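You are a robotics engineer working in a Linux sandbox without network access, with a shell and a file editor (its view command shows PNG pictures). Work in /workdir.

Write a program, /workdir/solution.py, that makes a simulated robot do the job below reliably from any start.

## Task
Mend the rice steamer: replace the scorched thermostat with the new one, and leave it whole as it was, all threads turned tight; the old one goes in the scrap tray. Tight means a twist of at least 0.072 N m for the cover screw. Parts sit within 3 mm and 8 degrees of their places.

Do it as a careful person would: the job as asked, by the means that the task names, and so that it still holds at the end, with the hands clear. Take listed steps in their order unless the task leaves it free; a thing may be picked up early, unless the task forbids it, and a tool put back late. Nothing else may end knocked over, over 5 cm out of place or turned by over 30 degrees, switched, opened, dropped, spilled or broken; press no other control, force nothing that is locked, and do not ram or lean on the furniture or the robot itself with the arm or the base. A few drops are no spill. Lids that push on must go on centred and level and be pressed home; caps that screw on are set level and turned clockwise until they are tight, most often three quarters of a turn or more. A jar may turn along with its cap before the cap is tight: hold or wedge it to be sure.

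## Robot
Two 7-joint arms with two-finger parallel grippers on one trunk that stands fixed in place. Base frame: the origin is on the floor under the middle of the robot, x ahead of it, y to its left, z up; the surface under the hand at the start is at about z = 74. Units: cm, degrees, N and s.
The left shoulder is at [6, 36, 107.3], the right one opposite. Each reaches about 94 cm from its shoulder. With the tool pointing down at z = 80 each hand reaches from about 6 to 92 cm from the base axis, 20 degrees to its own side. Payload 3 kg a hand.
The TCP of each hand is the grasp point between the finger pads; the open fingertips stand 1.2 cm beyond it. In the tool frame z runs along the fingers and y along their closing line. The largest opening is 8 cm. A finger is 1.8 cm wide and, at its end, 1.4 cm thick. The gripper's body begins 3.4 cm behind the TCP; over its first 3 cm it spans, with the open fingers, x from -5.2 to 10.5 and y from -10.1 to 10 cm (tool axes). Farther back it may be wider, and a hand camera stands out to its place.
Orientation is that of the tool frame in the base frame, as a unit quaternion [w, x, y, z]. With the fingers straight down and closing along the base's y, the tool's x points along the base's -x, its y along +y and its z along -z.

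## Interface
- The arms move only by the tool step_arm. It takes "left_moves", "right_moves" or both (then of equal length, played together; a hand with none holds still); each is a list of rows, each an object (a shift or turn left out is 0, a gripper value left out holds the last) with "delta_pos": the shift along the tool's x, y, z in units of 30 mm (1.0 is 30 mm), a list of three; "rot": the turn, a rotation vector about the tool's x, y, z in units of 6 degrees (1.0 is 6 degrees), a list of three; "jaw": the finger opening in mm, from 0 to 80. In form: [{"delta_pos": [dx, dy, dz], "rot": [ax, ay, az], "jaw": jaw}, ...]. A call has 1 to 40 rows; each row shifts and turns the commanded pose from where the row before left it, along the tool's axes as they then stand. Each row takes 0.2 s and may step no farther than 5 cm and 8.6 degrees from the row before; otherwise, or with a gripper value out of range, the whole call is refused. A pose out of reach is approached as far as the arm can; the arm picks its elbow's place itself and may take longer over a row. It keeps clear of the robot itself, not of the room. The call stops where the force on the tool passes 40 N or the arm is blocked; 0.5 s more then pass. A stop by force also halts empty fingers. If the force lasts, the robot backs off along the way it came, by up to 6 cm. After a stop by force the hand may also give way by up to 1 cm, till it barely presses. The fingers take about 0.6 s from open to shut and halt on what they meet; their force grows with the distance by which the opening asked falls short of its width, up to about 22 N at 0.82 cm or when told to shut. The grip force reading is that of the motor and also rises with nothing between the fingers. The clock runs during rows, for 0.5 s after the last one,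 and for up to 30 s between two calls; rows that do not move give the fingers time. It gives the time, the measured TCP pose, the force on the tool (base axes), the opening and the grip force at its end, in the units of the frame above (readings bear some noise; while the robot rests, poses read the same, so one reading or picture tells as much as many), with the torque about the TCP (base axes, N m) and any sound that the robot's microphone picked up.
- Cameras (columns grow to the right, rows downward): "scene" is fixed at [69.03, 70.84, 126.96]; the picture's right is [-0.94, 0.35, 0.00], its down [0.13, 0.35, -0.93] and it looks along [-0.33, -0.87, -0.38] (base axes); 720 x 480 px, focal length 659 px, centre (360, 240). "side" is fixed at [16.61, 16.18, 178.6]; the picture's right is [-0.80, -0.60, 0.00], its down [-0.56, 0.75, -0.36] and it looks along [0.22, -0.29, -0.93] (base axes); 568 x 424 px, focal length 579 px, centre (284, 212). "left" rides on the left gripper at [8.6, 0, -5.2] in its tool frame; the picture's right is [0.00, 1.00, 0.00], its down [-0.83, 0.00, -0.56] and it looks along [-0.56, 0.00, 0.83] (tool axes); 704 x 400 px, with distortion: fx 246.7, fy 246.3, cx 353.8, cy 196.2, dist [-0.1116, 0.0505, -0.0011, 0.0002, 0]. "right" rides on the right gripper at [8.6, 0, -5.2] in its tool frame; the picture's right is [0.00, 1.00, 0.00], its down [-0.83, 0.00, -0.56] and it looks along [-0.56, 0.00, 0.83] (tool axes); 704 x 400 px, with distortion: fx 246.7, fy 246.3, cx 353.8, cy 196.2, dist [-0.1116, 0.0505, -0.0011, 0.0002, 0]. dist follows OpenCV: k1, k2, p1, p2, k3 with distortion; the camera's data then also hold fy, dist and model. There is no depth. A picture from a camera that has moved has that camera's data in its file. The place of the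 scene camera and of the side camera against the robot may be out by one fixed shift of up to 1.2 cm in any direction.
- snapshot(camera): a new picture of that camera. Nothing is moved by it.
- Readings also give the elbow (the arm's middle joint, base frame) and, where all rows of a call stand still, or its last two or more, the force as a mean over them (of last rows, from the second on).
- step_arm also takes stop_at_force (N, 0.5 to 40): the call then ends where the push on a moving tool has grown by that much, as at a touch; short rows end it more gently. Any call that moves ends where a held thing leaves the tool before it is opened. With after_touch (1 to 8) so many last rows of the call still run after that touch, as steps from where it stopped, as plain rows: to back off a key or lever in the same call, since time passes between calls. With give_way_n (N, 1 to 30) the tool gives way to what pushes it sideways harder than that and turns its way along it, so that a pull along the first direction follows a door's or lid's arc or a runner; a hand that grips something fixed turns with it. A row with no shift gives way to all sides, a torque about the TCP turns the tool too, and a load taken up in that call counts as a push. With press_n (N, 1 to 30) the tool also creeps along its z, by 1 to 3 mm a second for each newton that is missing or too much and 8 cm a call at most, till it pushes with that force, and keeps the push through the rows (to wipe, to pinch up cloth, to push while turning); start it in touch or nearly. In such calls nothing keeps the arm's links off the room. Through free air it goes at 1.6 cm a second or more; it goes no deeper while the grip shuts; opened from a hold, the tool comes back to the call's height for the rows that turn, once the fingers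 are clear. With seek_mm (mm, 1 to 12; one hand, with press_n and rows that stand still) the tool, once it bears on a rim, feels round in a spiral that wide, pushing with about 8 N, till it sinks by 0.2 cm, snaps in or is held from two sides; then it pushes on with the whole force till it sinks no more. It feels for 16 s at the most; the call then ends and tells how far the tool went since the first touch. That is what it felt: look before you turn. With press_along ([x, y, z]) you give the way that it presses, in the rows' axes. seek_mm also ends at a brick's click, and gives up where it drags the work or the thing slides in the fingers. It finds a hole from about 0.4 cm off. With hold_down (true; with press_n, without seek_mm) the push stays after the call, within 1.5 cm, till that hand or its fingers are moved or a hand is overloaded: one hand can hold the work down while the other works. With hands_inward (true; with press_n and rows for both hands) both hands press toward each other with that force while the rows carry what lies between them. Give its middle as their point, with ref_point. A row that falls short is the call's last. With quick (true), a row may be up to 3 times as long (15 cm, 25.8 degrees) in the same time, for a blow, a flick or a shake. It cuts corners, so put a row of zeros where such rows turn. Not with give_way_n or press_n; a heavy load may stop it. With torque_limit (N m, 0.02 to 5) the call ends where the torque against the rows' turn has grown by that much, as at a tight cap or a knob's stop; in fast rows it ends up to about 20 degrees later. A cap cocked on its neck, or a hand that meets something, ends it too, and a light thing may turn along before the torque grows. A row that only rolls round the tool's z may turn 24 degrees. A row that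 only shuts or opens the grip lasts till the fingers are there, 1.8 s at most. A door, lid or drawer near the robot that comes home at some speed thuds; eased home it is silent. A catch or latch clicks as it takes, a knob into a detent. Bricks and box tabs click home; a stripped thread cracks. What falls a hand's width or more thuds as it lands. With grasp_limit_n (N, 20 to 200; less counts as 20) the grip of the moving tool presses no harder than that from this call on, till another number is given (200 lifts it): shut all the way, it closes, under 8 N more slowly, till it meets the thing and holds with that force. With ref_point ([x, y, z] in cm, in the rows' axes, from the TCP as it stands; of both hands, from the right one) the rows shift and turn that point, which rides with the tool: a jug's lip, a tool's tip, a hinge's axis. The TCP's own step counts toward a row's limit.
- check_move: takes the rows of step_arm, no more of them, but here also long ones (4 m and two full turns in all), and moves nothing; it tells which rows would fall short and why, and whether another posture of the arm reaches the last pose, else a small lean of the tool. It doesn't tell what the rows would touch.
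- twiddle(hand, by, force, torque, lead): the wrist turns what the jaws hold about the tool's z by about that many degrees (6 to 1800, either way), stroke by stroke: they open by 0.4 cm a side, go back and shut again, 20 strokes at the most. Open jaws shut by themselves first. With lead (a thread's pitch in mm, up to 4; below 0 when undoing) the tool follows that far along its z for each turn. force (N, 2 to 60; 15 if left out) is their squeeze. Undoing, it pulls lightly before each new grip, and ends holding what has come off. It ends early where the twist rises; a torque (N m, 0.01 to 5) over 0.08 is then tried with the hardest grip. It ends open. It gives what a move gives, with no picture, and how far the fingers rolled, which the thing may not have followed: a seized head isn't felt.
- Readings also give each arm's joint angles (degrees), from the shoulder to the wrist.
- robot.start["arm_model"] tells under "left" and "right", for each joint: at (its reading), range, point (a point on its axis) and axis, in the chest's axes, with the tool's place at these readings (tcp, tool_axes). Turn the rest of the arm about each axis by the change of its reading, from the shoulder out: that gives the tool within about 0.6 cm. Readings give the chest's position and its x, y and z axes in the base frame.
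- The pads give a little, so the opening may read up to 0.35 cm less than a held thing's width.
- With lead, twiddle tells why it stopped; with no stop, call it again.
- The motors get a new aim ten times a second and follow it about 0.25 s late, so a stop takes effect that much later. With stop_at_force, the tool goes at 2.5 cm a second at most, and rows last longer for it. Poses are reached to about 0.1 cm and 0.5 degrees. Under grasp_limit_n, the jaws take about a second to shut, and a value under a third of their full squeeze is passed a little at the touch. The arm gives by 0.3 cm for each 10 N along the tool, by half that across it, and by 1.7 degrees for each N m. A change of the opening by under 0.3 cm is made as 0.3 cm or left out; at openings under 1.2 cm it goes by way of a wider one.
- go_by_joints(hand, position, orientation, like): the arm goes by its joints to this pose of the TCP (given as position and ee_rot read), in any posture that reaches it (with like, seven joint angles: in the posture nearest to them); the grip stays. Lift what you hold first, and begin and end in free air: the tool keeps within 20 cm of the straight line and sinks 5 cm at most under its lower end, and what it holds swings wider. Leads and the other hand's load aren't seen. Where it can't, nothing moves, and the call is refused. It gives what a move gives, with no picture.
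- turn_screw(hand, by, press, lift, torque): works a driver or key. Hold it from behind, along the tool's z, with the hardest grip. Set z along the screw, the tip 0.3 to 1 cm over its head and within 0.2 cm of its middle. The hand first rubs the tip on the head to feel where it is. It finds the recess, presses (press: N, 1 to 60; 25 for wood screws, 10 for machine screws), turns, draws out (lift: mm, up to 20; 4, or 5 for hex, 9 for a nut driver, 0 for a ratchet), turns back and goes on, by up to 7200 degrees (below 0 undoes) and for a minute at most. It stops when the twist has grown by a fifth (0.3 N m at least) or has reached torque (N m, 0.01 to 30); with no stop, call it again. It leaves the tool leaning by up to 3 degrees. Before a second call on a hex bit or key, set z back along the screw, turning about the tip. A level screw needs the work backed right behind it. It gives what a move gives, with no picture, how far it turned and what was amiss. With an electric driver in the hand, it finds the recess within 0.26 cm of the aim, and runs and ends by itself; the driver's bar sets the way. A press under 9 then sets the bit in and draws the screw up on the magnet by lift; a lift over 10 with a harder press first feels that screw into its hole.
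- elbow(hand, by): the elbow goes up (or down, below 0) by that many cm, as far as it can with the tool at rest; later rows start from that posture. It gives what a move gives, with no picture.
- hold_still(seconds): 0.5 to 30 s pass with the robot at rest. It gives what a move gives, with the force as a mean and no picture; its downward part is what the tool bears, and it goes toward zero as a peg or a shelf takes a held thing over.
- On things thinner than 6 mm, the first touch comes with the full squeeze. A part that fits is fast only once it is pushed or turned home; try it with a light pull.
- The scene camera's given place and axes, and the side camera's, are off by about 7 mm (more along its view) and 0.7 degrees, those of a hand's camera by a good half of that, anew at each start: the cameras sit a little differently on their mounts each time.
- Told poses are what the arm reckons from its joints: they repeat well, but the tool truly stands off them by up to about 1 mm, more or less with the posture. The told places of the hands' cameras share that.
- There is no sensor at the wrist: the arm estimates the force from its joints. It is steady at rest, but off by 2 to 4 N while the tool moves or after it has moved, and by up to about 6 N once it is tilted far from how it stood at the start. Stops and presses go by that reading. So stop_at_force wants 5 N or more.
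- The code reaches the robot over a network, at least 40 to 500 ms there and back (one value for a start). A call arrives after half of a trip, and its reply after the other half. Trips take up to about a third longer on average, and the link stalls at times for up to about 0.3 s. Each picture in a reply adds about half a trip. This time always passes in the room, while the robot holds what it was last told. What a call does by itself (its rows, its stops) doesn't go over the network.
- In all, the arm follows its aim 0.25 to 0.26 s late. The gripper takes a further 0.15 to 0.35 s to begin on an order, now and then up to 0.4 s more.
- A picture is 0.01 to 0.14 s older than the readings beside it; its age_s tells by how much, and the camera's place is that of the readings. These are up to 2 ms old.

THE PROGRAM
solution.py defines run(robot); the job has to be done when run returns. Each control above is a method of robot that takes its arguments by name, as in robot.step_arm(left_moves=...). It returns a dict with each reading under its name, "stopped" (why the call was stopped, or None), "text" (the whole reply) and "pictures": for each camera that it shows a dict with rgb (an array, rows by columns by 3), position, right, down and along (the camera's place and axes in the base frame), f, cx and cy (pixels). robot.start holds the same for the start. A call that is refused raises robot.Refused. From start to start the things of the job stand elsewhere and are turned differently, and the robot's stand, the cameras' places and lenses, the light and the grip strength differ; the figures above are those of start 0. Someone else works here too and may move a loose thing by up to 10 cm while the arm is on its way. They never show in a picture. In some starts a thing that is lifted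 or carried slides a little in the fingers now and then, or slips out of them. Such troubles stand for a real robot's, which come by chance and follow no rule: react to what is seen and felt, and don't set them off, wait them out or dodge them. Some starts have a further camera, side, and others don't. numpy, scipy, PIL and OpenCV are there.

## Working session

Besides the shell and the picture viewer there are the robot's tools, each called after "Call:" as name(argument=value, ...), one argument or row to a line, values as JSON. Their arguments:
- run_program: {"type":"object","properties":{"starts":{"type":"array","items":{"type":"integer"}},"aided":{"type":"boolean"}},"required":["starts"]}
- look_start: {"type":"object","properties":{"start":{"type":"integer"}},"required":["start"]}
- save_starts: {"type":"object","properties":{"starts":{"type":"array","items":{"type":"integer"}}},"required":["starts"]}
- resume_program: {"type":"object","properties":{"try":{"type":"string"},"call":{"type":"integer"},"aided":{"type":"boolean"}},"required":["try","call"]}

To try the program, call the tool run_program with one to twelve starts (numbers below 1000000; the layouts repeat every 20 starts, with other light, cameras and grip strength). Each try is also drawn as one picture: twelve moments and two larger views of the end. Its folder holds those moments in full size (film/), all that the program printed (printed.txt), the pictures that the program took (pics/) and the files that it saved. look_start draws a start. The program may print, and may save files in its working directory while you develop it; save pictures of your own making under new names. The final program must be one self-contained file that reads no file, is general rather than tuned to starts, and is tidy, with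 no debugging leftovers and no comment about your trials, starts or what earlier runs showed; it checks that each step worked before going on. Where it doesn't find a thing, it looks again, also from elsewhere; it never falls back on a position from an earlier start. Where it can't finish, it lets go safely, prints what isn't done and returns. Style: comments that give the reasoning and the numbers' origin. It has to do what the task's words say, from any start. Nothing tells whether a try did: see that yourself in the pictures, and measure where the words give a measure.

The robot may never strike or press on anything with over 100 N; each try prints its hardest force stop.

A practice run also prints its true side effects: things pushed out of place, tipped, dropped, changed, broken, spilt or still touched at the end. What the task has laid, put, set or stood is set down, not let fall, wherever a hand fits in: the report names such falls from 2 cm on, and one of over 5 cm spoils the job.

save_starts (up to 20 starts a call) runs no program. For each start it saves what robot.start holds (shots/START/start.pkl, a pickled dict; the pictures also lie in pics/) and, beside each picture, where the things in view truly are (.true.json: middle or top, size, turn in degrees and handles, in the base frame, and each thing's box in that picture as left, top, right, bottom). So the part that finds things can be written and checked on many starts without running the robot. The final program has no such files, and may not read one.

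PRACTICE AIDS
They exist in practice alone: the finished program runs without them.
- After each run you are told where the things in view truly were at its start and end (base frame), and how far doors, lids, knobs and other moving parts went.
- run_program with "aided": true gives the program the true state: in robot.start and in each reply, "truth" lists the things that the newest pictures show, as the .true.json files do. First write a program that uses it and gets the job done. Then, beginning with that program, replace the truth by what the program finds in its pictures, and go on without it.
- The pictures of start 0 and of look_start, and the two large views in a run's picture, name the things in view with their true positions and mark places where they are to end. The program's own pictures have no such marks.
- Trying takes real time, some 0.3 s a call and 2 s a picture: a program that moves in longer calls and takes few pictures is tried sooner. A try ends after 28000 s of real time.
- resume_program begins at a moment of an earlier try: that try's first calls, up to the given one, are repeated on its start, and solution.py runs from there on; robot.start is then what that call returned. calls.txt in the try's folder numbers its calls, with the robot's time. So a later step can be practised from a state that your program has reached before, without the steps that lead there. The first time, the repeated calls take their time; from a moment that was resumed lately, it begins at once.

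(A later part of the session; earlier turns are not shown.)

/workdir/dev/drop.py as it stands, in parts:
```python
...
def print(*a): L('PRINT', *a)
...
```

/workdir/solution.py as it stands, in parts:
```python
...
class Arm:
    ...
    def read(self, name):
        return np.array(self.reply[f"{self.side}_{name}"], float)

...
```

View /tmp/a.png

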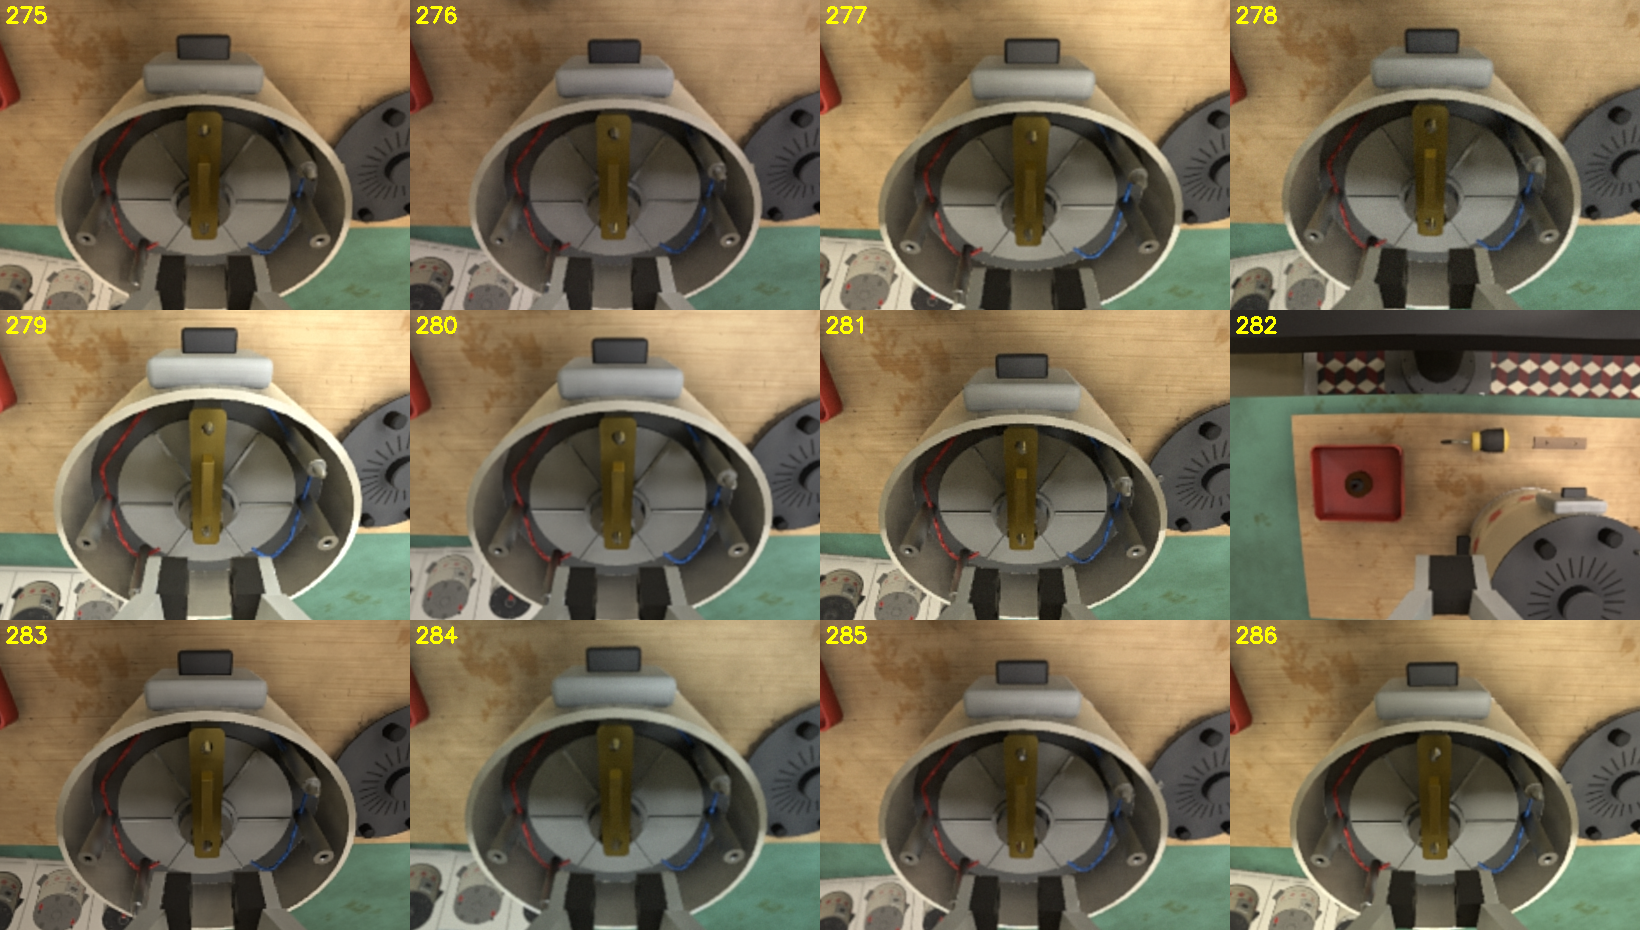

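View /workdir/runs/066_start286/film.png

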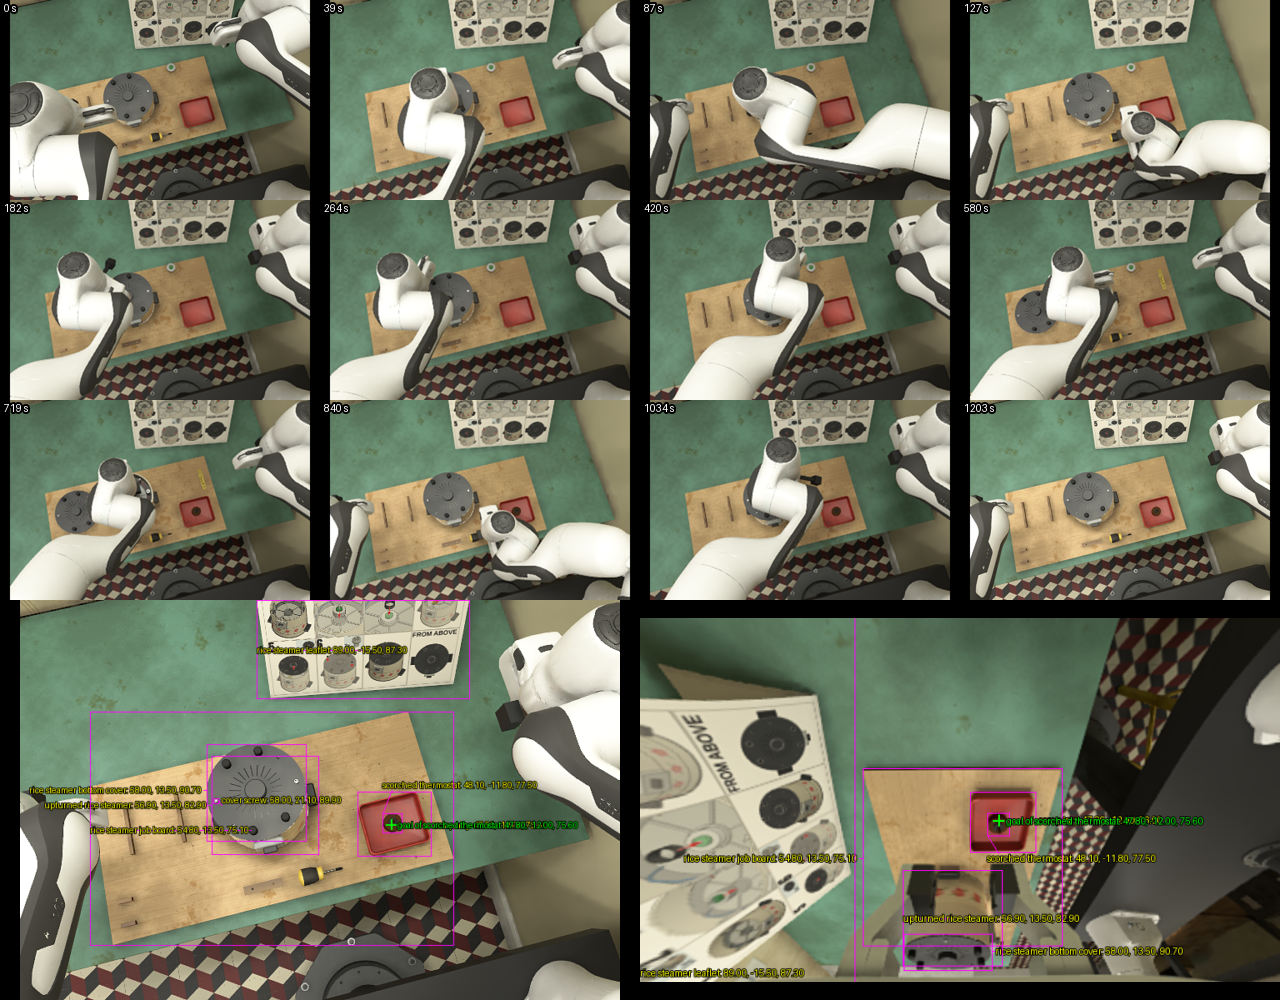

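```bash
cd /workdir && python3 - <<'EOF'
import glob,cv2,numpy as np
F=sorted(glob.glob('runs/066_start282/pics/*_right.png'),key=lambda f:int(f.split('/')[-1].split('_')[0]))[-15:-7]
t=[cv2.imread(f)[20:330,150:560].copy() for f in F]
for im,f in zip(t,F): cv2.putText(im,f.split('/')[-1],(5,22),0,0.6,(0,255,255),2)
cv2.imwrite('/tmp/a.png',np.vstack([np.hstack(t[:4]),np.hstack(t[4:])]))
EOF
grep -c "slipped" runs/06[56]_start*/printed.txt | grep -v ":0"
```

```text
runs/065_start263/printed.txt:1
runs/065_start267/printed.txt:2
runs/065_start273/printed.txt:1
runs/066_start275/printed.txt:1
runs/066_start282/printed.txt:3
```

View /tmp/a.png

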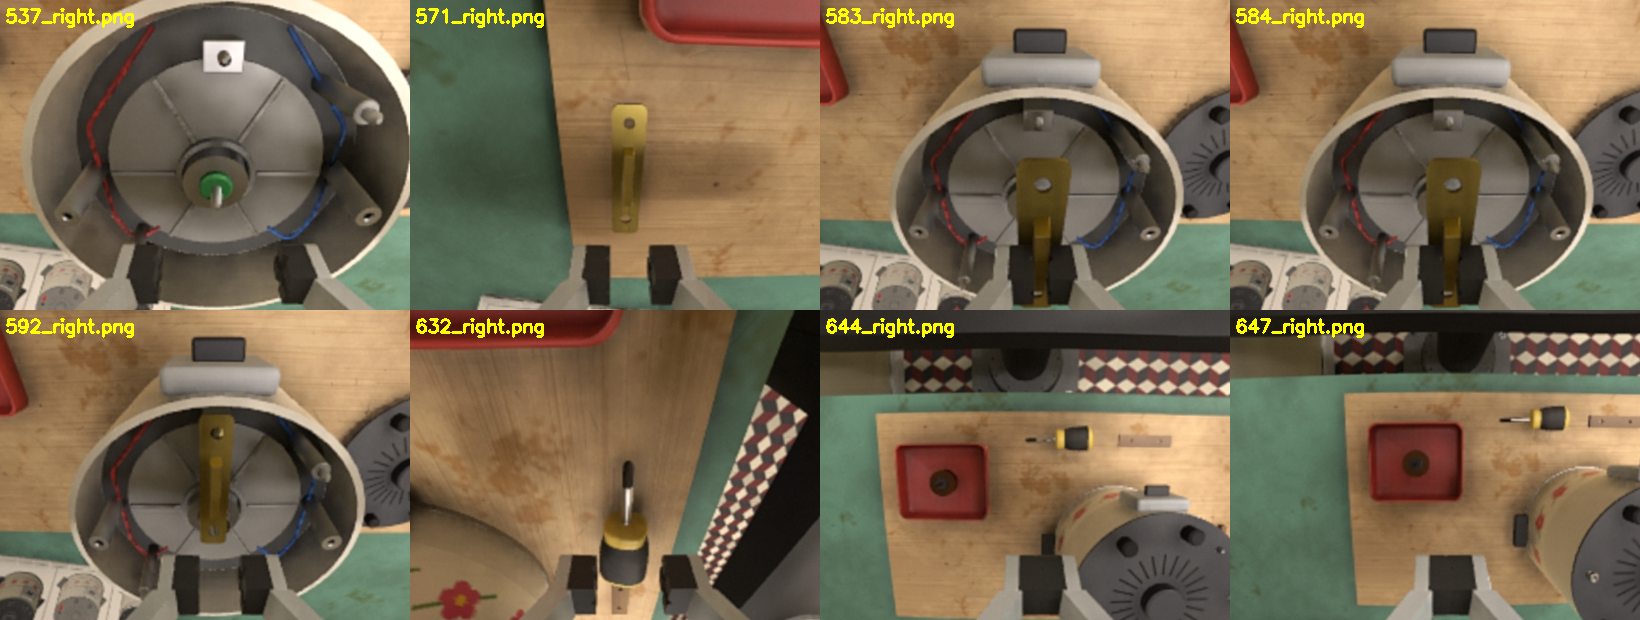

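```bash
cd /workdir && md5sum solution.py && wc -l solution.py && python3 -c "import ast;ast.parse(open('solution.py').read());print('parses')" && grep -n -E "truth|open\(|pickle|\.true" solution.py | head
```

```text
20820b589157236f9f38daec608f5b93  solution.py
1344 solution.py
parses
```

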